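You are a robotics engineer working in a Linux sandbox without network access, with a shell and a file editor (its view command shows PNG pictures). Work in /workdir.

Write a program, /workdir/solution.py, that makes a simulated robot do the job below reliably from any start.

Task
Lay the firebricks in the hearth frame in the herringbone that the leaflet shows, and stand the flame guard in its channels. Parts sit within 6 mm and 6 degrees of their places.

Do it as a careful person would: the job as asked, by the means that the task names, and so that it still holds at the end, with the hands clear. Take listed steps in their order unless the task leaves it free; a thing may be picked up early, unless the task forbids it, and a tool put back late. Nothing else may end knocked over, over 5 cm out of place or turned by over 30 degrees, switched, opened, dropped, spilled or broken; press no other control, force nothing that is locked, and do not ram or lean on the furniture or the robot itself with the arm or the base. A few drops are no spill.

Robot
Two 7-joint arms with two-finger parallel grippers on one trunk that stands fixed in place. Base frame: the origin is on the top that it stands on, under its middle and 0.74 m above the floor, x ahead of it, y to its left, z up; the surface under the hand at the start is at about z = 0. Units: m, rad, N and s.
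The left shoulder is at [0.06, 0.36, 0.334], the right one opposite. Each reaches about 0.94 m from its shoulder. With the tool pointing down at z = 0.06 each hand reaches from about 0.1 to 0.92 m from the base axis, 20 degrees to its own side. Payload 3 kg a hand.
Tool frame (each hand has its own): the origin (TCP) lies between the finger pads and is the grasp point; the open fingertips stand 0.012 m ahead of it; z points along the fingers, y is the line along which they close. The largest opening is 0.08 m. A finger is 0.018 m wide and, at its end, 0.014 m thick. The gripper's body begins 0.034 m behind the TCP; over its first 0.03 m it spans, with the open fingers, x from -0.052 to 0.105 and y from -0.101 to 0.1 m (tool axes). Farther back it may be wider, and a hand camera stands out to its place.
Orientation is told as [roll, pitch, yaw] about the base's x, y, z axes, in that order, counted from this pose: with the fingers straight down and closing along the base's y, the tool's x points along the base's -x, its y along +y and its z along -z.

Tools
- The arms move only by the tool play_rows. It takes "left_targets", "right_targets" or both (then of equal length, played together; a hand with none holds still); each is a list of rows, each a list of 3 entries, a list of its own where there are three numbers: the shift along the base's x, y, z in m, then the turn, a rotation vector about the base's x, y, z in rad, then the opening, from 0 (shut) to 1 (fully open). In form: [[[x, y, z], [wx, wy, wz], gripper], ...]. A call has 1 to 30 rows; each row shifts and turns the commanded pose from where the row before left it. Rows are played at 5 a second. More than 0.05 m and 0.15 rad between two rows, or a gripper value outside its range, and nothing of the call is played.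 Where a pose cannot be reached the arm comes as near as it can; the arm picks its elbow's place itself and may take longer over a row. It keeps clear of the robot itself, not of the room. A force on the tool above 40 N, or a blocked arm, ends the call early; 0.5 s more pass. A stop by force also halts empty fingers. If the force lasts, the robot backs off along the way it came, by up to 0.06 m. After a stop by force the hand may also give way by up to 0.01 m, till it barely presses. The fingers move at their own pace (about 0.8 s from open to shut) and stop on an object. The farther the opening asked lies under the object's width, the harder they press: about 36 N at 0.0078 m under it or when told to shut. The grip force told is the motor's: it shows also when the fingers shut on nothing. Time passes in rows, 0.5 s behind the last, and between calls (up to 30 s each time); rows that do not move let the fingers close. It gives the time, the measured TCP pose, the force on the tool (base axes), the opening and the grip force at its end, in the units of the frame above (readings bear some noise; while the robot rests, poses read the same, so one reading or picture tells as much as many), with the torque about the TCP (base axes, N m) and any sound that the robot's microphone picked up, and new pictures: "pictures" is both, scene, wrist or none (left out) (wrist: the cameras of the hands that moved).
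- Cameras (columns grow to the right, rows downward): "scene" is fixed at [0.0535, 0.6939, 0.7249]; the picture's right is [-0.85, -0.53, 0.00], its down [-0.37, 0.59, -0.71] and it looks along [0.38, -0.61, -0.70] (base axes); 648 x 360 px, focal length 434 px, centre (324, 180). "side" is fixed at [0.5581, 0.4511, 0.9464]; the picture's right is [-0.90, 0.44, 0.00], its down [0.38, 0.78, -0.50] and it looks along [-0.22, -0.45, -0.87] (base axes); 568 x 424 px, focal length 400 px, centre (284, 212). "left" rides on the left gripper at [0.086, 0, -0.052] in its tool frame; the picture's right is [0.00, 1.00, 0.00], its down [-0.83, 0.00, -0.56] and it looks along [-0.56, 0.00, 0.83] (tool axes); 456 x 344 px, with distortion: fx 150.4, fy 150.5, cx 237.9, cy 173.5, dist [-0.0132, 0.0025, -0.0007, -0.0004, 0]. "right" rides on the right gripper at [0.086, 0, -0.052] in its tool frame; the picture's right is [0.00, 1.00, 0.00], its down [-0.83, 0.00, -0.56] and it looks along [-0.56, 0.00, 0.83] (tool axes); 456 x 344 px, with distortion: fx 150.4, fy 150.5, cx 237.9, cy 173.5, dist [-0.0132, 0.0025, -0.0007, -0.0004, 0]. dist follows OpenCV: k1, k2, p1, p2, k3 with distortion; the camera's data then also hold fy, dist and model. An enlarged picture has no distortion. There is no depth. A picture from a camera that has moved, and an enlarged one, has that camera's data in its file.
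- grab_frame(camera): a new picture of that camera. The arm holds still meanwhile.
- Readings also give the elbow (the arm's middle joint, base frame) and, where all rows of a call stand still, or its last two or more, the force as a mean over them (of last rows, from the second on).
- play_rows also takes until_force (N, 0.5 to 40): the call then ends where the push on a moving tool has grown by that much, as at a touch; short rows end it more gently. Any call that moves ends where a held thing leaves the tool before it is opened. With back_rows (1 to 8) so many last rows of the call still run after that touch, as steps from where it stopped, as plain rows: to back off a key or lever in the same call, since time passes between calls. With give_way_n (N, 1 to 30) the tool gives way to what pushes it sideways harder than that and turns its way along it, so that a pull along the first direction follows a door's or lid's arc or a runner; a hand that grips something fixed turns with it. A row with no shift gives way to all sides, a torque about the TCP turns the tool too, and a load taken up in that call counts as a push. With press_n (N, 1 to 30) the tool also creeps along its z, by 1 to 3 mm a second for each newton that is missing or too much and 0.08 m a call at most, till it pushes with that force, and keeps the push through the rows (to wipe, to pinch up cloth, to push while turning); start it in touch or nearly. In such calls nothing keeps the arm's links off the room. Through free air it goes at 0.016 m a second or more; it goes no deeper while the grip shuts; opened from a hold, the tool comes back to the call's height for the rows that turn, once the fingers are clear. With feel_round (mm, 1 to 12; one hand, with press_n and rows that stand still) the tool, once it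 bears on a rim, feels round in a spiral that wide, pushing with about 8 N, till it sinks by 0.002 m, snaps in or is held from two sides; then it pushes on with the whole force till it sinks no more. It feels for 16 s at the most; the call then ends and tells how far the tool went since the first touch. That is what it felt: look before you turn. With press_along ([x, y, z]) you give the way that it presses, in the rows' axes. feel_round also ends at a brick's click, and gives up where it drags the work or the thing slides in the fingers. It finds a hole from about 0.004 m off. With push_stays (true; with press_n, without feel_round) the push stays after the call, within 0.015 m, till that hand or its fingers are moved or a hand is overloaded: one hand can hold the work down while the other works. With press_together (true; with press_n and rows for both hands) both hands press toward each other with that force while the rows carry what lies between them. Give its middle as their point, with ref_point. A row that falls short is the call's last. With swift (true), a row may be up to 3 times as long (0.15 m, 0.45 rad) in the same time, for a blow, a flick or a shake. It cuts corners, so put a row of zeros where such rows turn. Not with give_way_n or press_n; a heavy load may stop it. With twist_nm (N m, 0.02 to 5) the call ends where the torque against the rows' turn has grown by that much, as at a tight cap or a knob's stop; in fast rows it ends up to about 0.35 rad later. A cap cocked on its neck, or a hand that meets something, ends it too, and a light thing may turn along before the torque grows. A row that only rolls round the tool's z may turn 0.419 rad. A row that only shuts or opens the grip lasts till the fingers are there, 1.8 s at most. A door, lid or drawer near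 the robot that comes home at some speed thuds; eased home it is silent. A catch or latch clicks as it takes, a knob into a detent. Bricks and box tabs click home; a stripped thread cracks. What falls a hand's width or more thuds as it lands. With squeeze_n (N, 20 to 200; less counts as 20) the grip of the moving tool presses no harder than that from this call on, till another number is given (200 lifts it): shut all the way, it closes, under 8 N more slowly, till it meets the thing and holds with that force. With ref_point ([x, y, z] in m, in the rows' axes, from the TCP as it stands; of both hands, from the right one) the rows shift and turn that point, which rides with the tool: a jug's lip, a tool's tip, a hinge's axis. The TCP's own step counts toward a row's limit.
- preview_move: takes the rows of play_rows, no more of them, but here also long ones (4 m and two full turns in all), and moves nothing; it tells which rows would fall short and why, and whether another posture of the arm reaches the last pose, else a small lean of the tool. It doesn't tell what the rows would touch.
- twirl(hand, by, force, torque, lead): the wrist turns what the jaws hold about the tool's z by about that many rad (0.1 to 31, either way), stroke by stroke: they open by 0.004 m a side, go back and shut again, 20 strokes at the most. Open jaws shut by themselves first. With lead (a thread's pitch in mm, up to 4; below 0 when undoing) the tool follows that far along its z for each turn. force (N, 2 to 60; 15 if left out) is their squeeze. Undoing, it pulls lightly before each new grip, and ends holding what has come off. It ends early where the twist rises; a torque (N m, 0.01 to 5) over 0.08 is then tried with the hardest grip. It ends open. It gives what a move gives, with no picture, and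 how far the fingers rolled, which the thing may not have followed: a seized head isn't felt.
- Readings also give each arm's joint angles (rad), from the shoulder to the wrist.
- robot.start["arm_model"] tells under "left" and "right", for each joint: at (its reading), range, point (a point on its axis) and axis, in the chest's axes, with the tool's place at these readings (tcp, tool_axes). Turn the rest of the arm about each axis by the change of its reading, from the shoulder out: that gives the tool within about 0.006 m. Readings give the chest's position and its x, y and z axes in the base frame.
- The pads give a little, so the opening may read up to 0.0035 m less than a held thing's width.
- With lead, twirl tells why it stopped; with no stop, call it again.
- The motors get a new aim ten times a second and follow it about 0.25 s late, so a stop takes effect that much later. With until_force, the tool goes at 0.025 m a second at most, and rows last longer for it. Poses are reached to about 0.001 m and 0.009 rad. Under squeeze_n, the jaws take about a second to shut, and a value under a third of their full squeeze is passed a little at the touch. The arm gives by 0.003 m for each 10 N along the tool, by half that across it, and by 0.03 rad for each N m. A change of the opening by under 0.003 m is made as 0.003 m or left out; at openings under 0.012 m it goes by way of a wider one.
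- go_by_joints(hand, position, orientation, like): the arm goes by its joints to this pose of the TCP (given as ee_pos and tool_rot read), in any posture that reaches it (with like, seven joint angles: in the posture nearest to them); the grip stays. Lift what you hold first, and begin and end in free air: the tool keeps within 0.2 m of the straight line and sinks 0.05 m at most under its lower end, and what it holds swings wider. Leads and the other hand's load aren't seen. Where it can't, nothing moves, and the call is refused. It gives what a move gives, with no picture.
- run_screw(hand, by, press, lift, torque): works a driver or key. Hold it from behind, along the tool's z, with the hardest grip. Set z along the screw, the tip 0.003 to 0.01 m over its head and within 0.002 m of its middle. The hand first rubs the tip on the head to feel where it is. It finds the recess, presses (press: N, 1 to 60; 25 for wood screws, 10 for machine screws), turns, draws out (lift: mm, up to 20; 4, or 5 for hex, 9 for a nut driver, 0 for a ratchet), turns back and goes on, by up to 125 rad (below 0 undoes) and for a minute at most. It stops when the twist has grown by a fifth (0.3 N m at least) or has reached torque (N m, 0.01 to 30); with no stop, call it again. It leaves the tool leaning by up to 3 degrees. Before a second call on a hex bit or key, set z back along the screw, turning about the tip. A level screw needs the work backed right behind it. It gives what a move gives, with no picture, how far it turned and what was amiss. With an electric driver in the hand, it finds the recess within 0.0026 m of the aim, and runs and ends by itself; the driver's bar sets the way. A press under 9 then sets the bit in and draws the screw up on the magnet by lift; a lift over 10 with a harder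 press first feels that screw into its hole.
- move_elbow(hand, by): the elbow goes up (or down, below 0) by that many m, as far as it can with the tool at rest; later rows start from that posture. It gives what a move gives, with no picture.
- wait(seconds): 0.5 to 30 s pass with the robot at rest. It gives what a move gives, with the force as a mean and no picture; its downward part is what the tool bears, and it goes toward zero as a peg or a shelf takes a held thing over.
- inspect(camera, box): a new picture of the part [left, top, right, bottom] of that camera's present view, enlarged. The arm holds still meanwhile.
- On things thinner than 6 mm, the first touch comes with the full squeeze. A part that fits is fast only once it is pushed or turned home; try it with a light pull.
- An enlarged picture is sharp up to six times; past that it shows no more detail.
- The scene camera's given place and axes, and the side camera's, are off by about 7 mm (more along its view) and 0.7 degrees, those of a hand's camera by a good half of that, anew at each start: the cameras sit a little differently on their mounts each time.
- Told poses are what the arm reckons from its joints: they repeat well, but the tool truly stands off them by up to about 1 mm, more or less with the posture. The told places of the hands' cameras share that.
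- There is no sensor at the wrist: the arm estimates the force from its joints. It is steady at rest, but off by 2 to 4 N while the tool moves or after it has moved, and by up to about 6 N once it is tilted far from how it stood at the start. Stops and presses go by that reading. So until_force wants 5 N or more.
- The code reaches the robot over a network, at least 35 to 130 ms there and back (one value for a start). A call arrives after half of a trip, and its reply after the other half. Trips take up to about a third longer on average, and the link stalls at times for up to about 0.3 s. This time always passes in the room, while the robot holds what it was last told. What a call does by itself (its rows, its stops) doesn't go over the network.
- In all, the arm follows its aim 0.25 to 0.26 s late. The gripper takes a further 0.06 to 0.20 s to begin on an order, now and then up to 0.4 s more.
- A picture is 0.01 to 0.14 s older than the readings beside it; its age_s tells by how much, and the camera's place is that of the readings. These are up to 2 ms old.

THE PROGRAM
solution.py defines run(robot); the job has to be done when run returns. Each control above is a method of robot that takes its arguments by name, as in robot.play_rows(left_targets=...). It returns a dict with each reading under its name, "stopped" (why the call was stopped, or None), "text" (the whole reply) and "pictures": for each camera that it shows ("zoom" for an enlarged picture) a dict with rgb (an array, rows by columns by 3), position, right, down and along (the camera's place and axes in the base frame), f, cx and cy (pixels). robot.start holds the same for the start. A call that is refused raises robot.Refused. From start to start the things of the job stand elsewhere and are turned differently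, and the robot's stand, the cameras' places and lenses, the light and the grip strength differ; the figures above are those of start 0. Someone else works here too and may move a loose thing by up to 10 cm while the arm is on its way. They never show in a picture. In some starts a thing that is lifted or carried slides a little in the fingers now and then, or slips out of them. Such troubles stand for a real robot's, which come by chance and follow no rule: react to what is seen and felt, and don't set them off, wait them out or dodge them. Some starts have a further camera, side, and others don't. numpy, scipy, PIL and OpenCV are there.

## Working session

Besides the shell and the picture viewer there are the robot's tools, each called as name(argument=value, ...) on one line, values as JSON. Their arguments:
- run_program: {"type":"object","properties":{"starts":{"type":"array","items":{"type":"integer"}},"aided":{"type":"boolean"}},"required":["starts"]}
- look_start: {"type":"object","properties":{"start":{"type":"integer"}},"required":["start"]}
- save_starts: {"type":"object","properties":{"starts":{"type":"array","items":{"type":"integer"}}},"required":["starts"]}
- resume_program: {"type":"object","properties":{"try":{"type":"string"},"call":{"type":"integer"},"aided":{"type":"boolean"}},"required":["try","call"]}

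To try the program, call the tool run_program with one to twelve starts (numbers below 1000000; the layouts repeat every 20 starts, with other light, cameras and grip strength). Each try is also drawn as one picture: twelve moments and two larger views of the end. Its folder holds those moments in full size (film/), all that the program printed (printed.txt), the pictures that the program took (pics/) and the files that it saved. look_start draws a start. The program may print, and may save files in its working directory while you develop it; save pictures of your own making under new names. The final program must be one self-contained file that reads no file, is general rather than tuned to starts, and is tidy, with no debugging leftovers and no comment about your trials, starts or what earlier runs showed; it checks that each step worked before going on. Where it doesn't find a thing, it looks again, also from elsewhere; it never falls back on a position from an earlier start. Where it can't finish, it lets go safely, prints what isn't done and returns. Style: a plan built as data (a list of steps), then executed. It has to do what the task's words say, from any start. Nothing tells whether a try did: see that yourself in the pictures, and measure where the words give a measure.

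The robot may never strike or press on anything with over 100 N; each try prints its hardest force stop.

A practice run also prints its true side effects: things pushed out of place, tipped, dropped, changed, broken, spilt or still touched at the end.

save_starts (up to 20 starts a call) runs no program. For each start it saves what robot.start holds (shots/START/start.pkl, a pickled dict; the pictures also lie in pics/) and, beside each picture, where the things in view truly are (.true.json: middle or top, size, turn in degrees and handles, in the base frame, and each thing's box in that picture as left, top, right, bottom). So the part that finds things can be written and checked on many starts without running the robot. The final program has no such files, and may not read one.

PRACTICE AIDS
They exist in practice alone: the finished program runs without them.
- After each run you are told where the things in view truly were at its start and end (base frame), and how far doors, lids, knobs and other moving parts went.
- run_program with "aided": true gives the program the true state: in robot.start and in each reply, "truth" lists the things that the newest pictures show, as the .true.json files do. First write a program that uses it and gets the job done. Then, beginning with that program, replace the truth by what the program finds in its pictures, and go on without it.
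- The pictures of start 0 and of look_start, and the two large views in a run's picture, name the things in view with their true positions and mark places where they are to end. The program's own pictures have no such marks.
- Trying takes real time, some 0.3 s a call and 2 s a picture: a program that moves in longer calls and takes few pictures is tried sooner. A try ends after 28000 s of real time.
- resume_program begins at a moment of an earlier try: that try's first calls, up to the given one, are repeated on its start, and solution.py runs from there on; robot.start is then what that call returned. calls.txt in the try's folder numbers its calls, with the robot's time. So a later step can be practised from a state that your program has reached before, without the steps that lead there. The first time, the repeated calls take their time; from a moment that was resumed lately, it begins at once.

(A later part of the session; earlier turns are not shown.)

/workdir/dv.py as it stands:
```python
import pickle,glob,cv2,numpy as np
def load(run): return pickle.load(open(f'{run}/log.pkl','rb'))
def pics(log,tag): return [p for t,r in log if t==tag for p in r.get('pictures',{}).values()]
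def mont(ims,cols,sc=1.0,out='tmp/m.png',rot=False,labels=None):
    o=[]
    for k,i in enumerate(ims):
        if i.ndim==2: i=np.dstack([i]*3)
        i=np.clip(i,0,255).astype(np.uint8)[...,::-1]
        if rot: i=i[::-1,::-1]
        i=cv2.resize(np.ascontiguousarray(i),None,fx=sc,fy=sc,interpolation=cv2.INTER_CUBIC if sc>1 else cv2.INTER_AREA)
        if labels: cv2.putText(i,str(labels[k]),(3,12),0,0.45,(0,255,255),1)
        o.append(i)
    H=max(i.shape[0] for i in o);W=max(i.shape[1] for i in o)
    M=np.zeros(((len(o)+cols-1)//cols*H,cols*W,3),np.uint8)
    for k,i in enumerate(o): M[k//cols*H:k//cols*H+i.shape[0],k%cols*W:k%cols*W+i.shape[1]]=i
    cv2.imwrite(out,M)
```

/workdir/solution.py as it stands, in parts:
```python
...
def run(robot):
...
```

```bash
cd /workdir; R=$(ls -d runs/* | tail -1); echo $R; cat $R/out.txt; python3 -c "
from dv import *
import collections
q=load('$R')[-1][1]['q']
d=collections.OrderedDict()
for s,k,x,y,yaw,h,w,t in q:
    c='Y' if 'short' not in t else 'p' if 'another posture' in t else 't' if 'it does with' in t else '-'
    own=(h=='left')==(y>0)
    d.setdefault((s,k,x,y,yaw),['',''])[0 if own else 1]+=c
o=[]
for k,v in d.items():
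    r=np.hypot(k[2]-.06,abs(k[3])-.36); rel=(k[4]-np.degrees(np.arctan2(k[3]-np.sign(k[3])*.36,k[2]-.06))+90)%180-90
    o.append((r,f'{k[0]}{k[1]} y{k[3]:.2f} r{r:.3f} a{rel:.0f} {v[0]}|{v[1]}'))
print(' ; '.join(x[1] for x in sorted(o)))
print([t[-1] for t in q if 'short' not in t[-1]][:1])
"
```

```text
runs/007_start0
right [ 0.42 -0.45  0.48] [0 0 0] -> [0.42, -0.45, 0.4796] [0.0, -0.002, 0.0] None 2.4 [-0.059, -0.597, -0.138, 2.26, -0.077, 1.475, -0.166] [0.7, 0.0, -0.3] 0.0801
left [0.42 0.45 0.48] [0 0 0] -> [0.4195, 0.4507, 0.4792] [-0.002, -0.002, 0.0] None 4.9 [-0.012, -0.602, -0.175, 2.26, -0.098, 1.477, -0.147] [0.6, 1.1, -1.6] 0.0801
19l y0.34 r0.153 a21 -t|-t ; 13l y0.36 r0.153 a24 t-|t- ; 9s y0.40 r0.156 a-56 tttp|-t-p ; 16l y0.31 r0.158 a72 --|-- ; 17s y0.40 r0.159 a-88 ---p|---p ; 10s y-0.37 r0.161 a-33 ttpt|t-p- ; 4l y0.29 r0.165 a-61 t-|tt ; 8l y0.36 r0.166 a63 tt|tt ; 4l y-0.28 r0.166 a59 tt|tt ; 9l y0.28 r0.166 a82 --|-- ; 18l y-0.33 r0.168 a-37 tp|tp ; 14l y0.29 r0.169 a56 tt|tt ; 11l y-0.39 r0.169 a13 tp|-p ; 2l y-0.42 r0.170 a10 pt|t- ; 9l y-0.31 r0.171 a-18 tp|tY ; 1l y-0.27 r0.171 a9 tp|tY ; 5l y-0.45 r0.171 a-19 pt|-- ; 15l y0.32 r0.171 a16 pt|pt ; 8l y-0.44 r0.174 a-14 pt|-- ; 9l y-0.39 r0.175 a-4 tp|tp ; 1l y0.36 r0.175 a80 tt|-- ; 16l y-0.29 r0.175 a49 tt|tt ; 1l y-0.46 r0.176 a-13 tp|-- ; 2l y-0.29 r0.177 a-31 pt|pt ; 0l y-0.29 r0.178 a-41 pp|Yp ; 3l y-0.27 r0.179 a-55 tt|tt ; 12s y0.32 r0.179 a-48 pptp|tYYp ; 6l y-0.33 r0.180 a-81 tt|tt ; 0l y0.32 r0.180 a-78 tt|tt ; 14l y-0.25 r0.183 a54 tt|tt ; 0l y-0.44 r0.185 a54 pp|-- ; 18l y-0.43 r0.185 a22 tp|-t ; 11l y-0.26 r0.187 a69 tt|tt ; 17l y-0.47 r0.188 a-47 pp|-- ; 13l y-0.28 r0.188 a-46 pp|pY ; 12l y-0.30 r0.188 a46 pp|pY ; 8l y-0.30 r0.189 a75 tt|tt ; 3l y0.34 r0.190 a-63 tt|tt ; 7l y-0.47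 r0.191 a53 pp|-- ; 7l y0.33 r0.192 a-76 tt|tt ; 18s y0.35 r0.192 a-89 tttp|tttY ; 7l y-0.28 r0.195 a26 pt|Yt ; 4l y-0.47 r0.196 a8 pt|-- ; 3l y-0.41 r0.196 a-5 pt|p- ; 13l y0.23 r0.197 a87 tt|tt ; 10l y-0.23 r0.197 a-89 tt|tt ; 11l y0.33 r0.199 a-84 tt|tt ; 14l y-0.50 r0.202 a-19 pp|-- ; 15l y-0.30 r0.202 a70 pp|Yp ; 18s y0.27 r0.203 a0 pttt|Yttt ; 5l y-0.30 r0.209 a73 pp|Yp ; 6l y0.22 r0.209 a37 pp|YY ; 3l y0.21 r0.210 a79 pp|pY ; 17l y-0.23 r0.210 a-38 pp|pY ; 7l y0.22 r0.212 a68 pp|pY ; 12l y0.22 r0.215 a-64 pp|Yp ; 6l y0.33 r0.215 a-83 pp|pY ; 16l y-0.46 r0.215 a-46 pp|-- ; 10l y0.21 r0.216 a90 pp|Yp ; 10l y-0.50 r0.220 a-80 pp|-- ; 2s y0.31 r0.221 a-4 pppp|YYYp ; 2l y0.24 r0.224 a34 pp|Yp ; 0l y0.22 r0.224 a-53 pp|pY ; 17l y-0.35 r0.224 a88 pp|Yp ; 16l y0.19 r0.225 a-55 pp|pY ; 6l y-0.50 r0.226 a-58 pp|-- ; 11l y0.21 r0.226 a-12 pp|YY ; 1l y0.19 r0.229 a-21 pp|pY ; 18s y-0.51 r0.229 a-83 pppp|---- ; 19l y-0.21 r0.232 a43 pp|pY ; 15l y-0.47 r0.232 a-63 pp|-- ; 5l y0.19 r0.233 a35 pp|YY ; 8l y0.20 r0.243 a76 pp|Yp ; 18l y0.16 r0.245 a58 pp|Yp ; 10l y0.33 r0.245 a48 pp|Yp ; 9l y-0.16 r0.246 a-59 pp|Yp ; 13l y-0.48 r0.247 a-57 pp|-- ; 19l y-0.36 r0.252 a-89 pp|Yp ; 14l y0.38 r0.253 a-10 pp|YY ; 2l y-0.34 r0.253 a-86 pp|Yp ; 11l y-0.49 r0.257 a69 YY|-- ; 12l y-0.55 r0.259 a-64 YY|-- ; 1l y0.35 r0.259 a83 pp|pY ; 0l y0.37 r0.260 a80 pp|Yp ; 14l y0.15 r0.260 a-26 YY|pY ; 17l y0.32 r0.263 a-63 pp|pY ; 4l y0.16 r0.268 a72 YY|pY ; 12l y0.31 r0.269 a-76 YY|pY ; 15l y0.34 r0.271 a-83 YY|pY ; 8l y0.35 r0.271 a89 YY|pY ; 8l y-0.30 r0.272 a80 YY|Yp ; 19l y0.39 r0.275 a-80 YY|Yp ; 13l y-0.31 r0.276 a84 YY|Yp ; 4l y-0.31 r0.277 a76 YY|Yp ; 5l y0.34 r0.277 a-62 YY|YY ; 0l y-0.29 r0.277 a73 YY|Yp ; 6l y-0.38 r0.277 a87 YY|Yp ; 15l y-0.44 r0.281 a-77 YY|-- ; 16l y-0.30 r0.281 a78 YY|Yp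 ; 11l y-0.27 r0.282 a-72 YY|Yp ; 9s y-0.35 r0.282 a-60 YYYY|YYpY ; 19l y-0.23 r0.282 a63 YY|Yp ; 15l y-0.31 r0.283 a75 YY|Yp ; 12l y-0.35 r0.283 a88 YY|Yp ; 7l y-0.31 r0.286 a81 YY|Yp ; 10l y-0.42 r0.288 a-75 YY|--
['every row is in reach']
```

```bash
mkdir -p /workdir/src; cd /workdir; cat > src/a_head.py <<'EOF'
"""Lays the firebricks in the hearth frame as the leaflet shows and stands the flame guard in its channels.

The job is a list of steps (see make_plan), which run() works through. All things are found with
the two hand cameras: a coarse search in a plan view, then a fit of their edges. Lengths are in
metres, angles in radians, and a pose is a 4 x 4 matrix in the base frame.
"""
import itertools
from dataclasses import dataclass, field

import cv2
import numpy as np
from scipy.spatial.transform import Rotation

HANDS = ("left", "right")
UP = np.array([0.0, 0.0, 1.0])


class Trouble(Exception):
    """A step did not work out."""


EOF
cat > src/b_geom.py <<'EOF'
# ---------------------------------------------------------------------------------- geometry

def pose(position=(0, 0, 0), turn=(0, 0, 0)):
    """The pose with this position and rotation vector."""
    result = np.eye(4)
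    result[:3, :3] = cv2.Rodrigues(np.array(turn, float))[0]
    result[:3, 3] = position
    return result


def flat_pose(x, y, z, yaw=0.0):
    return pose((x, y, z), (0, 0, yaw))


def shifted(a, by):
    return pose(by) @ a


def inverse(a):
    result = np.eye(4)
    result[:3, :3] = a[:3, :3].T
    result[:3, 3] = -a[:3, :3].T @ a[:3, 3]
    return result


def apply(a, points):
    return np.asarray(points) @ a[:3, :3].T + a[:3, 3]


def turn_between(a, b):
    """The rotation vector, in base axes, that takes pose a to pose b."""
    return Rotation.from_matrix(b[:3, :3] @ a[:3, :3].T).as_rotvec()


def distance(a, b):
    return float(np.linalg.norm(a[:3, 3] - b[:3, 3]))


def yaw_of(a):
    return float(np.arctan2(a[1, 0], a[0, 0]))


def tilt_of(a):
    return float(np.arccos(min(1.0, abs(a[2, 2]))))


def levelled(a):
    return flat_pose(*a[:3, 3], yaw_of(a))


def wrap(angle, period=2 * np.pi):
    return (angle + period / 2) % period - period / 2


def unit(v):
    return v / np.linalg.norm(v, axis=-1, keepdims=True)


FINGERS_DOWN = pose(turn=(0, np.pi, 0))
CORNERS = np.array(list(itertools.product((-1.0, 1.0), repeat=3)))


def tool_pose(x, y, z, yaw=0.0, pitch=0.0):
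    """A tool pose; a positive pitch turns the hand camera toward straight down."""
    return flat_pose(x, y, z, yaw) @ pose(turn=(0, pitch, 0)) @ FINGERS_DOWN


class Boxes:
    """A set of oriented boxes."""

    def __init__(self, poses=(), halves=()):
        self.poses = np.array(poses, float).reshape(-1, 4, 4)
        self.halves = np.array(halves, float).reshape(-1, 3)

    @classmethod
    def spanning(cls, *spans):
        """Boxes from spans (x0, x1, y0, y1, z0, z1)."""
        spans = np.array(spans, float).reshape(-1, 3, 2)
        return cls([pose(s.mean(1)) for s in spans], np.abs(spans[..., 1] - spans[..., 0]) / 2)

    def __len__(self):
        return len(self.poses)

    def __add__(self, other):
        return Boxes(np.concatenate([self.poses, other.poses]), np.concatenate([self.halves, other.halves]))

    def at(self, a):
        return Boxes(a @ self.poses, self.halves)

    def grown(self, by):
        return Boxes(self.poses, self.halves + by)

    def corners(self):
        return np.concatenate([apply(a, CORNERS * half) for a, half in zip(self.poses, self.halves)])

    def local(self, points):
        """Points (..., 3) in the axes of each box: (..., box, 3)."""
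        return np.einsum("...bi,bij->...bj", points[..., None, :] - self.poses[:, :3, 3], self.poses[:, :3, :3])

    def distance_to(self, points):
        """The signed distance from each point to the nearest box."""
        if not len(self):
            return np.ones(points.shape[:-1])
        over = np.abs(self.local(points)) - self.halves
        return (np.linalg.norm(np.maximum(over, 0), axis=-1) + np.minimum(over.max(-1), 0)).min(-1)

    def gap_to(self, other):
        """The smallest gap between the two sets along a separating axis; negative where they overlap."""
        if not len(self) or not len(other):
            return 1.0
        a, b = np.broadcast_arrays(self.poses[:, None, :3, :3].swapaxes(2, 3), other.poses[None, :, :3, :3].swapaxes(2, 3))
        crossed = np.cross(a[:, :, :, None], b[:, :, None]).reshape(len(self), len(other), 9, 3)
        axes = np.concatenate([a, b, crossed], 2)
        length = np.linalg.norm(axes, axis=-1)
        between = other.poses[None, :, :3, 3] - self.poses[:, None, :3, 3]
        gap = (np.abs(axes @ between[..., None]) - np.abs(axes @ a.swapaxes(2, 3)) @ self.halves[:, None, :, None]
               - np.abs(axes @ b.swapaxes(2, 3)) @ other.halves[None, :, :, None])[..., 0]
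        return float(np.where(length > 1e-3, gap / np.maximum(length, 1e-3), -1.0).max(-1).min())

    def hide(self, points, eye):
        """Which of the points are hidden from the eye by a box."""
        if not len(self):
            return np.zeros(len(points), bool)
        start = self.local(points)
        way = self.local(eye) - start
        way[np.abs(way) < 1e-9] = 1e-9
        low, high = (-self.halves - start) / way, (self.halves - start) / way
        enter, leave = np.minimum(low, high).max(-1), np.maximum(low, high).min(-1)
        return ((enter < leave) & (leave > 0) & (enter < 1)).any(-1)


EOF
cat > src/c_arm.py <<'EOF'
# ---------------------------------------------------------------------------------- the arms

FINGERTIP = 0.012
MAX_OPENING = 0.08
HAND_BODY = Boxes.spanning((-0.021, 0.021, -0.101, 0.101, -0.060, -0.034), (-0.031, 0.031, -0.103, 0.103, -0.105, -0.060),
                           (-0.052, -0.028, -0.022, 0.022, -0.090, -0.040), (0.030, 0.080, -0.012, 0.012, -0.105, -0.060),
                           (0.072, 0.112, -0.022, 0.022, -0.088, -0.044))


def finger_boxes(opening):
    """The pads and the shanks of the fingers, in the tool frame."""
    y = opening / 2
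    return Boxes.spanning(*[span for s in (-1, 1) for span in (
        (-0.009, 0.009, s * y, s * (y + 0.014), -0.009, FINGERTIP),
        (-0.011, 0.011, s * (y + 0.003), s * (y + 0.027), -0.034, -0.009))])


def spin(axis, angles):
    """Rotation matrices about one axis."""
    cross = np.cross(np.eye(3), axis)
    angles = np.asarray(angles)[..., None, None]
    return np.eye(3) + np.sin(angles) * cross + (1 - np.cos(angles)) * (cross @ cross)


def angle_about(axis, a, b):
    """The turn about the axis that takes vectors a to vectors b."""
    a, b = a - (a @ axis)[..., None] * axis, b - (b @ axis)[..., None] * axis
    return np.arctan2(np.cross(a, b) @ axis, (a * b).sum(-1))


def two_turns(first, second, a, b, sign):
    """Angles about two perpendicular axes with spin(first) spin(second) a = b; NaN where there are none."""
    rest = (a * a).sum(-1) - (b @ first) ** 2 - (a @ second) ** 2
    rest = sign * np.sqrt(np.where(rest >= 0, rest, np.nan))
    middle = (b @ first)[..., None] * first + (a @ second)[..., None] * second + rest[..., None] * np.cross(first, second)
    return angle_about(first, middle, b), angle_about(second, a, middle)


class Arm:
    """Kinematics of one arm with a spherical shoulder, and its links as strings of balls."""

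    def __init__(self, model, chest):
        self.rest = np.array(model["at"])
        self.low, self.high = np.array(model["range"]).T
        self.points = apply(chest, model["point"])
        self.axes = unit(np.array(model["axis"]) @ chest[:3, :3].T)
        tool = pose(model["tcp"])
        tool[:3, :3] = Rotation.from_matrix(np.array(model["tool_axes"]).T).as_matrix()
        self.tool = chest @ tool
        self.shoulder = self.points[0]
        self.links, self.centres, self.radii = self._balls()

    def _balls(self):
        shoulder, _, upper, elbow, wrist, _, flange = self.points
        axes, ahead = self.axes, self.tool[:3, 2]
        forearm = axes[4] * np.sign(axes[4] @ (wrist - elbow))
        root = wrist - forearm * (forearm @ (wrist - elbow))
        side = axes[5] * np.sign(axes[5, 1])
        head = flange + ahead * (ahead @ (wrist - flange))
        tcp, across, camera = self.tool[:3, 3], self.tool[:3, 1], self.tool[:3, 0]
        strings = [(0, shoulder - 0.30 * UP, shoulder - 0.22 * UP, 0.075, 3), (0, shoulder - 0.18 * UP, shoulder - 0.06 * UP, 0.062, 4),
                   (1, shoulder - 0.07 * axes[1], shoulder + 0.07 * axes[1], 0.062, 3),
                   (2, shoulder + 0.25 * (upper - shoulder), shoulder + 0.8 * (upper - shoulder), 0.064, 4),
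                   (3, elbow - 0.055 * axes[3], elbow + 0.055 * axes[3], 0.062, 3),
                   (4, root + 0.06 * forearm, root + 0.17 * forearm, 0.062, 3),
                   (5, root + 0.22 * forearm + 0.05 * side, wrist + 0.075 * side, 0.045, 4),
                   (6, wrist, head - 0.01 * ahead, 0.058, 3), (7, head + 0.05 * ahead, head + 0.085 * ahead, 0.052, 2),
                   (8, tcp - 0.068 * ahead - 0.075 * across, tcp - 0.068 * ahead + 0.075 * across, 0.04, 5),
                   (8, tcp - 0.066 * ahead - 0.03 * camera, tcp - 0.066 * ahead + 0.09 * camera, 0.03, 4),
                   (8, tcp - 0.008 * ahead - 0.04 * across, tcp - 0.008 * ahead + 0.04 * across, 0.02, 3)]
        balls = [(link, a + t * (b - a), radius) for link, a, b, radius, count in strings for t in np.linspace(0, 1, count)]
        return (np.array(column) for column in zip(*balls))

    def _motions(self, joints):
        """How each link has moved from the rest posture: (..., link, 4, 4)."""
        motion = np.broadcast_to(np.eye(4), joints.shape[:-1] + (4, 4))
        motions = [motion]
        for k in range(7):
            step = np.array(motions[0])
            step[..., :3, :3] = spin(self.axes[k], joints[..., k] - self.rest[k])
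            step[..., :3, 3] = self.points[k] - step[..., :3, :3] @ self.points[k]
            motion = motion @ step
            motions.append(motion)
        return np.stack(motions + [motion], -3)

    def forward(self, joints):
        return self._motions(np.asarray(joints))[..., 7, :, :] @ self.tool

    def balls(self, joints):
        motions = self._motions(np.asarray(joints))[..., self.links, :, :]
        return (motions[..., :3, :3] @ self.centres[..., None])[..., 0] + motions[..., :3, 3]

    def postures(self, target, margin=0.06):
        """The joint angles that reach the target: (branch, angle of the last joint, 7), NaN where none do."""
        axes, shoulder, elbow, wrist, flange = self.axes, *self.points[[0, 3, 4, 6]]
        last = np.linspace(self.low[6] + margin, self.high[6] - margin, 72) - self.rest[6]
        whole = target @ inverse(self.tool)
        undo = spin(axes[6], -last)
        turn = whole[:3, :3] @ undo
        reach = apply(whole, undo @ (wrist - flange) + flange) - shoulder
        fore, back = (v - (v @ axes[3]) * axes[3] for v in (wrist - elbow, shoulder - elbow))
        cosine = (fore @ fore + back @ back - (reach ** 2).sum(-1)) / (2 * np.linalg.norm(fore) * np.linalg.norm(back))
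        folded = angle_about(axes[3], fore, back)
        bend = folded - np.sign(folded) * np.arccos(np.where(np.abs(cosine) <= 1, cosine, np.nan))
        bent = spin(axes[3], bend)
        seen_from_forearm = (wrist - elbow) + (elbow - shoulder) @ bent
        seen_from_hand = (reach[:, None] @ turn)[:, 0]
        branches = []
        for wrist_sign, shoulder_sign in itertools.product((1, -1), repeat=2):
            fifth, sixth = two_turns(axes[4], axes[5], seen_from_hand, seen_from_forearm, wrist_sign)
            inner = turn @ spin(axes[5], -sixth) @ spin(axes[4], -fifth) @ bent.swapaxes(1, 2)
            first, second = two_turns(axes[0], axes[1], axes[2], inner @ axes[2], shoulder_sign)
            third = angle_about(axes[2], axes[1], spin(axes[1], -second) @ spin(axes[0], -first) @ inner @ axes[1])
            branches.append(np.stack([first, second, third, bend, fifth, sixth, last], -1))
        middle = (self.low + self.high) / 2
        joints = middle + wrap(np.array(branches) + self.rest - middle)
        joints[~((joints >= self.low + margin - 1e-6) & (joints <= self.high - margin + 1e-6)).all(-1)] = np.nan
        return joints

    def own_gap(self, joints, balls):
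        """The gap between the arm's outer links and its own base and upper arm."""
        inner, outer = self.links <= 2, (self.links >= 5) & (self.links <= 7)
        gaps = (np.linalg.norm(balls[..., inner, None, :] - balls[..., None, outer, :], axis=-1)
                - self.radii[inner, None] - self.radii[outer]).min((-1, -2))
        tool = self.forward(joints)
        local = (balls[..., inner, :] - tool[..., None, :3, 3]) @ tool[..., :3, :3]
        return np.minimum(gaps, (HAND_BODY.distance_to(local) - self.radii[inner]).min(-1))

    def gap_to_balls(self, joints, balls, centres, radii):
        """The gap between this arm and the balls of the other one."""
        links = self.links <= 7
        gaps = (np.linalg.norm(balls[..., links, None, :] - centres, axis=-1) - self.radii[links, None] - radii).min((-1, -2))
        tool = self.forward(joints)
        local = (centres - tool[..., None, :3, 3]) @ tool[..., :3, :3]
        return np.minimum(gaps, (HAND_BODY.distance_to(local) - radii).min(-1))


EOF
cat > tmp/t1.py <<'EOF'
import sys; sys.path.insert(0,'.')
from dv import *
for f in ('a_head','b_geom','c_arm'): exec(open(f'src/{f}.py').read())
import time
L=load('runs/007_start0'); st=L[0][1]
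chest=pose(st['chest position']); chest[:3,:3]=np.array(st['chest axes']).T
A={h:Arm(st['arm_model'][h],chest) for h in HANDS}
for t,r in load('runs/006_start0')[::9]:
    if 'left_joint angles' in r:
        print(np.round((A['left'].forward(r['left_joint angles'])[:3,3]-r['left_ee_pos'])*1000,1),end=' ')
print()
T=tool_pose(0.3,0.2,0.04,1.0); t=time.time(); J=A['left'].postures(T); print(time.time()-t,np.isfinite(J[...,0]).sum(1))
J=J[np.isfinite(J[...,0])]; print(np.abs(A['left'].forward(J)-T).max())
park={h:np.array(L[2][1][h+'_joint angles']) for h in HANDS}
res=[]
for s,k,x,y,yaw,h,w,t in L[-1][1]['q']:
    c='Y' if 'short' not in t else 'p' if 'another posture' in t else 't' if 'it does with' in t else '-'
    a=A[h]; o=A['left' if h=='right' else 'right']; J=a.postures(tool_pose(x,y,0.036,w),0.01); J=J[np.isfinite(J[...,0])]
    g=-1
    if len(J):
        B=a.balls(J); g=np.minimum(a.own_gap(J,B),a.gap_to_balls(J,B,o.balls(park['left' if h=='right' else 'right']),o.radii)).max()
    res.append((g,c,(h=='left')==(y>0)))
for own in (True,False):
    print(' '.join(f'{c}{g*1000:.0f}' for g,c,o in sorted(res) if o==own and -0.01<g<0.05))
    print([c for g,c,o in res if o==own and g<=-0.01 and c in 'Yp'],[c for g,c,o in res if o==own and g>=0.05 and c not in 'Yp'])
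EOF
python3 tmp/t1.py
```

```text
[-0.2 -0.3 -0.5] [-0.1  0.3 -0. ] [ 0.2  1.1 -0.5] [ 0.  -0.3  0.5] 
0.001638174057006836 [14 29  3  7]
5.9337180719765126e-05
t-9 t-9 t-7 t-7 t-7 t-5 t-5 t-5 t-1 t-1 t-1 t-1 t-1 t-1 t1 t4 t5 t5 t5 t7 t7 t7 t7 t8 t8 t8 t10 t10 t11 t11 t14 t14 t14 t14 t15 t15 p15 t15 p15 p15 t16 t18 p18 t18 t18 t19 t19 t20 t20 p20 p20 t21 t22 p23 p23 p23 p23 p25 t25 t25 p27 p27 p28 p28 p29 p29 p29 p29 p29 p29 p30 p30 p30 p30 p31 p31 p31 p33 p35 p35 p35 p35 p37 p38 p38 p39 p39 p39 p40 p40 p41 p41 p41 p42 p42 p42 p42 p43 p44 p46 p46 p46 p46 p46 p47 p50 p50
[] []
--9 --9 t-7 t-7 t-7 --5 --5 t-5 t-1 t-1 t-1 t-1 t-1 t-1 p1 p3 t4 t5 t5 t5 t7 t7 t7 -8 t8 t8 t10 t10 t11 t11 t14 t14 t14 t14 t15 t15 t15 t16 Y18 t18 t18 t18 t19 t19 t20 t20 Y20 p20 t21 t22 Y23 Y25 t25 t25 Y27 p27 p29 Y29 p29 p29 p29 p29 p30 Y30 Y30 p30 p31 Y31 Y33 p35 Y35 p35 Y35 Y38 Y38 p38 p39 Y40 p41 t41 Y42 p42 Y42 Y43 p43 p46 Y46 Y46 p46 p47
[] []
```

```bash
cd /workdir; cat > tmp/t2.py <<'EOF'
import sys; sys.path.insert(0,'.')
from dv import *
for f in ('a_head','b_geom','c_arm'): exec(open(f'src/{f}.py').read())
L=load('runs/007_start0'); st=L[0][1]; TR=pickle.load(open('truth20.pkl','rb'))
chest=pose(st['chest position']); chest[:3,:3]=np.array(st['chest axes']).T
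A={h:Arm(st['arm_model'][h],chest) for h in HANDS}
park={h:np.array(L[2][1][h+'_joint angles']) for h in HANDS}
PB={h:A[h].balls(park[h]) for h in HANDS}
def gap(h,T):
    oh='left' if h=='right' else 'right'
    a=A[h]; J=a.postures(T); J=J[np.isfinite(J[...,0])]
    if not len(J): return -1
    B=a.balls(J); return np.minimum(a.own_gap(J,B),a.gap_to_balls(J,B,PB[oh],A[oh].radii)).max()
for s in TR:
  for t in TR[s]:
    if not t['name'].endswith('firebrick'): continue
    x,y,_=t['centre']; long=t['name'][0]=='l'
    if np.hypot(x-0.06,abs(y)-0.36)>0.24: continue
    best=None
    c=[(abs(sk)*10+abs(off)*20+abs(p)*1.2+abs(r)*6,sk,off,p,r,fl) for sk in (0,.17,-.17,.35,-.35,.52,-.52) for off in ((0,.018,-.018,.03,-.03) if long else (0,)) for p in (0,.3,.6,-.2) for r in (0,) for fl in ((0,2) if long else (0,1,2,3))]
    for cost,sk,off,p,r,fl in sorted(c):
        T=flat_pose(x,y,0.030,np.radians(t['yaw']))@pose((off,0,0))@tool_pose(0,0,0,sk+fl*np.pi/2,p)
        if HAND_BODY.at(T).corners()[:,2].min()<0.036: continue
        g=[gap(h,T) for h in HANDS]
        if max(g)>0.028: best=(sk,off,p,np.round(g,3).tolist()); break
    if cost>0: print(s,t['name'][0],x,y,t['yaw'],t['tilt'],best)
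EOF
python3 tmp/t2.py
```

```text
0 l 0.226 -0.442 28.0 0 (0, 0, -0.2, [-1.0, 0.028])
0 l 0.236 0.32 -91.0 0 (0.17, 0.03, 0.3, [0.03, 0.03])
1 l 0.235 0.362 -99.0 0 (-0.35, -0.03, -0.2, [0.031, -1.0])
3 l 0.216 -0.273 154.0 0 (0, -0.03, 0, [0.035, 0.035])
3 l 0.248 0.335 -71.0 0 (0, 0.018, -0.2, [0.034, 0.034])
4 l 0.208 -0.284 -94.0 0 (0, -0.03, -0.2, [0.032, 0.032])
4 l 0.208 0.286 92.0 16 (0, -0.03, 0.3, [0.033, 0.033])
5 l 0.26 -0.299 -90.0 0 (0, 0, -0.2, [0.032, 0.032])
6 l 0.237 -0.329 -71.0 0 (0.35, 0.018, 0.3, [0.031, 0.031])
7 l 0.215 -0.471 -163.0 0 (0, 0, -0.2, [-1.0, 0.035])
7 l 0.249 0.325 -86.0 0 (0, 0.03, -0.2, [0.029, 0.029])
8 l 0.24 -0.302 -87.0 0 (0, -0.03, 0.3, [0.03, 0.03])
8 l 0.226 0.356 62.0 0 (0, 0.03, 0.3, [0.03, -1.0])
9 l 0.207 0.282 -126.0 9 (-0.52, -0.018, 0.3, [0.029, 0.029])
9 s 0.21 0.402 -40.0 13 (0, 0, -0.2, [0.033, -1.0])
10 l 0.205 -0.227 134.0 8 (0.17, -0.03, 0.3, [0.028, 0.028])
11 l 0.216 -0.257 -78.0 0 (0, -0.018, 0.3, [0.029, 0.029])
11 l 0.257 0.331 -92.0 0 (0, 0.03, 0.3, [0.029, 0.03])
13 l 0.21 0.233 -133.0 9 (-0.17, -0.03, 0.3, [0.03, 0.03])
13 l 0.213 0.356 -157.0 9 (0, 0, -0.2, [0.03, 0.03])
14 l 0.209 -0.254 89.0 17 (0, 0, 0.3, [0.033, 0.033])
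14 l 0.212 0.286 -150.0 0 (0, -0.018, -0.2, [0.028, 0.028])
15 l 0.254 -0.303 -94.0 0 (0, -0.018, 0, [0.029, 0.029])
16 l 0.222 -0.293 -109.0 0 (0, 0, -0.2, [0.028, 0.028])
16 l 0.21 0.31 -126.0 0 (-0.35, -0.03, -0.2, [0.034, 0.034])
19 l 0.211 0.338 13.0 8 (0, 0, -0.2, [0.03, 0.03])
```

```bash
cd /workdir; cat > tmp/t3.py <<'EOF'
import sys; sys.path.insert(0,'.')
from dv import *
for f in ('a_head','b_geom','c_arm'): exec(open(f'src/{f}.py').read())
ims=[]
M=[]
for s in range(1,11):
    L=load(f'runs/004_start{s}')
    for t,r in L:
        for h in HANDS:
            if t!='start' and h in r.get('pictures',{}):
                p=r['pictures'][h]; c=pose(p['position']); c[:3,:3]=np.array([p['right'],p['down'],p['along']]).T
                T=pose(r[h+'_ee_pos']); T[:3,:3]=Rotation.from_euler('xyz',r[h+'_tool_rot']).as_matrix(); T=T@FINGERS_DOWN
                m=inverse(T)@c; M.append(np.r_[m[:3,3]*1000,m[:3,2]*1000,m[:3,0]*1000])
    if s in (1,3,4,6,7,10):
        rgb=pics(L,'rbz')[0]['rgb'].astype(np.float32); l=np.log(cv2.GaussianBlur(rgb,(0,0),0.8)+12)
        d=(l[...,0]-l[...,1])-0.55*(l[...,1]-l[...,2])
        ims+= [rgb,cv2.applyColorMap(np.clip((d+0.15)/0.6*255,0,255).astype(np.uint8),cv2.COLORMAP_TURBO)[...,::-1]]
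print(np.mean(M,0).round(2),np.std(M,0).round(2))
mont(ims,4,0.8,rot=True)
EOF
python3 tmp/t3.py
```

```text
[ 8.62500e+01 -1.10000e-01 -5.19400e+01 -5.62130e+02 -1.30000e-01
  8.27050e+02 -5.00000e-01  1.00001e+03 -2.00000e-01] [0.54 0.57 0.51 0.82 0.87 0.55 0.91 0.01 0.88]
```

View /workdir/tmp/m.png

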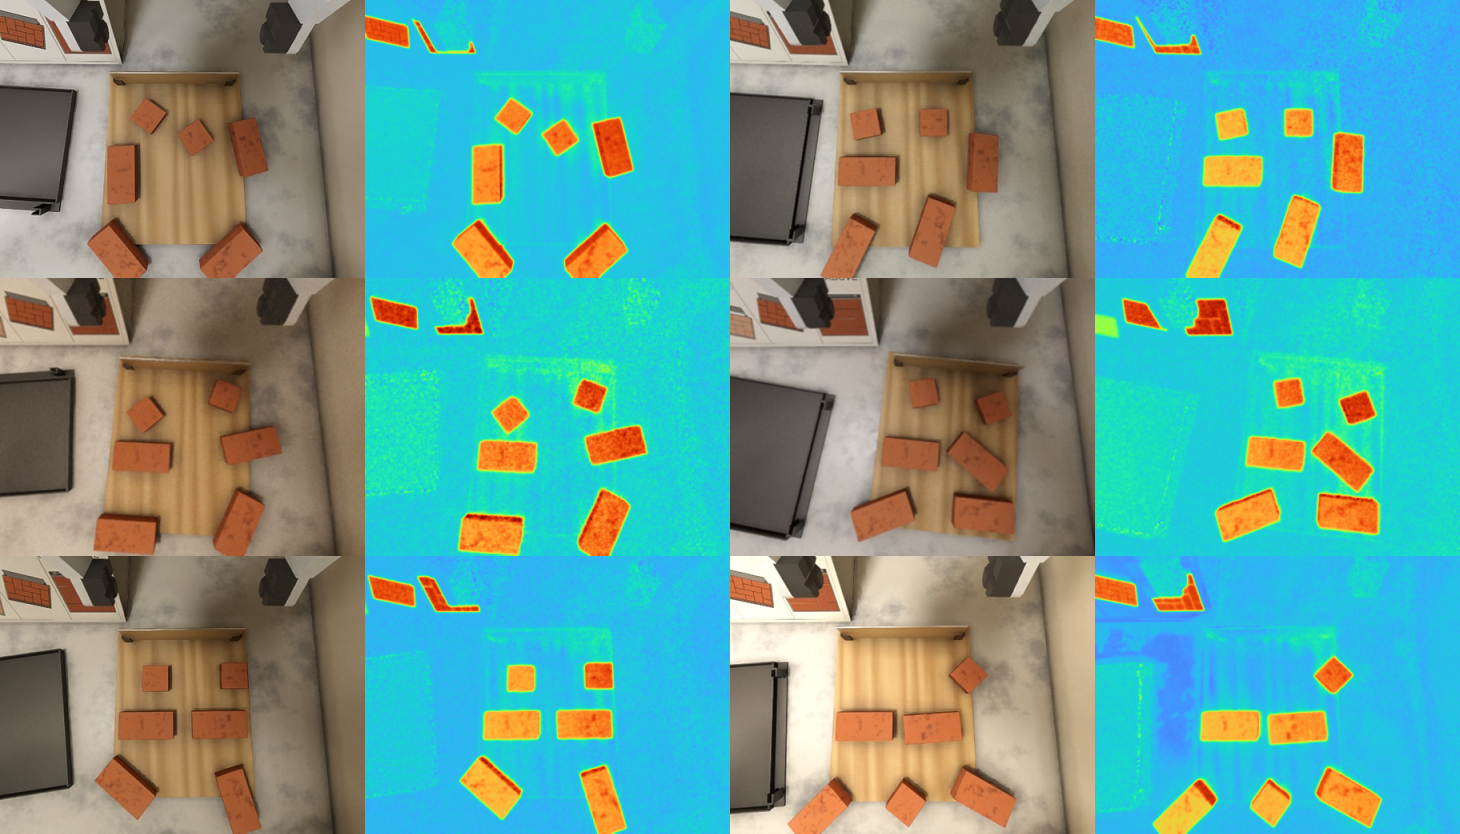

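```bash
cd /workdir; cat > tmp/t3.py <<'EOF'
import sys; sys.path.insert(0,'.')
from dv import *
for f in ('a_head','b_geom','c_arm'): exec(open(f'src/{f}.py').read())
np.set_printoptions(precision=2,suppress=True,linewidth=200)
def cam(p):
    c=pose(p['position']); c[:3,:3]=np.array([p['right'],p['down'],p['along']]).T; return c
for run in ['runs/006_start0','runs/004_start1','runs/004_start2']:
  L=load(run)
  for t,r in L:
    for h in HANDS:
        if h in r.get('pictures',{}):
            c=cam(r['pictures'][h])
            T=pose(r[h+'_ee_pos']); T[:3,:3]=Rotation.from_euler('xyz',r[h+'_tool_rot']).as_matrix(); T=T@FINGERS_DOWN
            m=inverse(T)@c; print(run[-3:],t,h,np.r_[m[:3,3]*1000,m[:3,2]*1000,m[:3,0]*1000])
    if t=='fz' and '006' in run and r['pose'][0][0]>0.425: print('     ',r['pictures']['zoom']['position']*1000,r['pictures']['zoom']['along']*1000)
EOF
python3 tmp/t3.py
```

```text
rt0 start left [  86.4    0.5  -52.3 -562.8   -0.6  826.6    0.5 1000.     1.1]
rt0 start right [  85.8   -0.7  -51.8 -562.9   -0.6  826.5   -0.1 1000.     0.6]
rt0 fv left [  86.16    0.47  -51.99 -562.99    0.03  826.4    -0.4  1000.     -0.3 ]
rt0 fv left [  86.52    0.39  -52.13 -562.99   -0.44  826.47   -0.45 1000.02    0.14]
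rt0 fv left [  86.67    0.5   -52.19 -561.68   -1.03  827.34   -0.98 1000.01    0.57]
rt0 fv left [  86.14    0.44  -52.56 -562.53   -0.24  826.82    0.33  999.97    0.55]
rt0 fv left [  86.52    0.65  -52.1  -562.91   -0.25  826.52    0.3  1000.      0.51]
      [388.3  20.5 191.5] [   -2.9     1.5 -1000. ]
      [388.3  20.5 191.5] [   -2.8     1.5 -1000. ]
      [388.3  20.5 191.5] [   -2.7     1.5 -1000. ]
      [388.3  20.5 191.5] [   -2.6     1.5 -1000. ]
rt0 fv left [  86.47    0.43  -52.02 -563.41   -0.8   826.18    0.18 1000.      1.09]
rt0 fv left [  86.3     0.59  -52.08 -562.05    0.81  827.03    0.01 1000.     -1.  ]
rt0 gv left [  86.33    0.41  -52.02 -563.1    -0.85  826.46   -0.88  999.96    0.31]
rt0 gv left [  86.87    0.21  -52.1  -562.73    1.39  826.7     0.4  1000.01   -1.4 ]
rt1 start left [  86.7   -0.4  -52.3 -561.7   -0.4  827.4   -0.9 1000.    -0.1]
rt1 start right [  86.5    0.7  -51.8 -561.4    0.1  827.6    0.1 1000.    -0. ]
rt1 rb right [  86.51    0.85  -51.94 -560.69    0.31  828.06   -0.95 1000.01   -1.01]
rt1 lb left [  86.49   -0.71  -52.03 -561.46   -0.3   827.5    -0.31 1000.      0.18]
rt1 fr left [  86.71   -0.71  -51.81 -560.97   -0.1   827.85   -0.63 1000.     -0.3 ]
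rt1 lf left [  86.43   -0.86  -52.51 -560.8     0.06  827.99   -0.18 1000.03   -0.16]
rt2 start left [  85.6     0.57  -50.6  -562.1    -0.82  827.     -0.8  1000.      0.5 ]
rt2 start right [  85.6   -0.6  -51.6 -562.4   -0.3  826.8    0.7 1000.     0.9]
rt2 rb right [  85.68   -0.72  -51.92 -562.51   -0.66  826.84   -0.28 1000.01    0.65]
rt2 lb left [  85.51    0.48  -50.64 -563.35   -0.73  826.23   -0.97 1000.01    0.2 ]
rt2 fr left [  85.82    0.75  -50.6  -562.08   -0.58  827.06   -0.84 1000.      0.15]
rt2 lf left [  85.37    0.6   -50.56 -562.81   -1.31  826.56    0.02 1000.      1.54]
```

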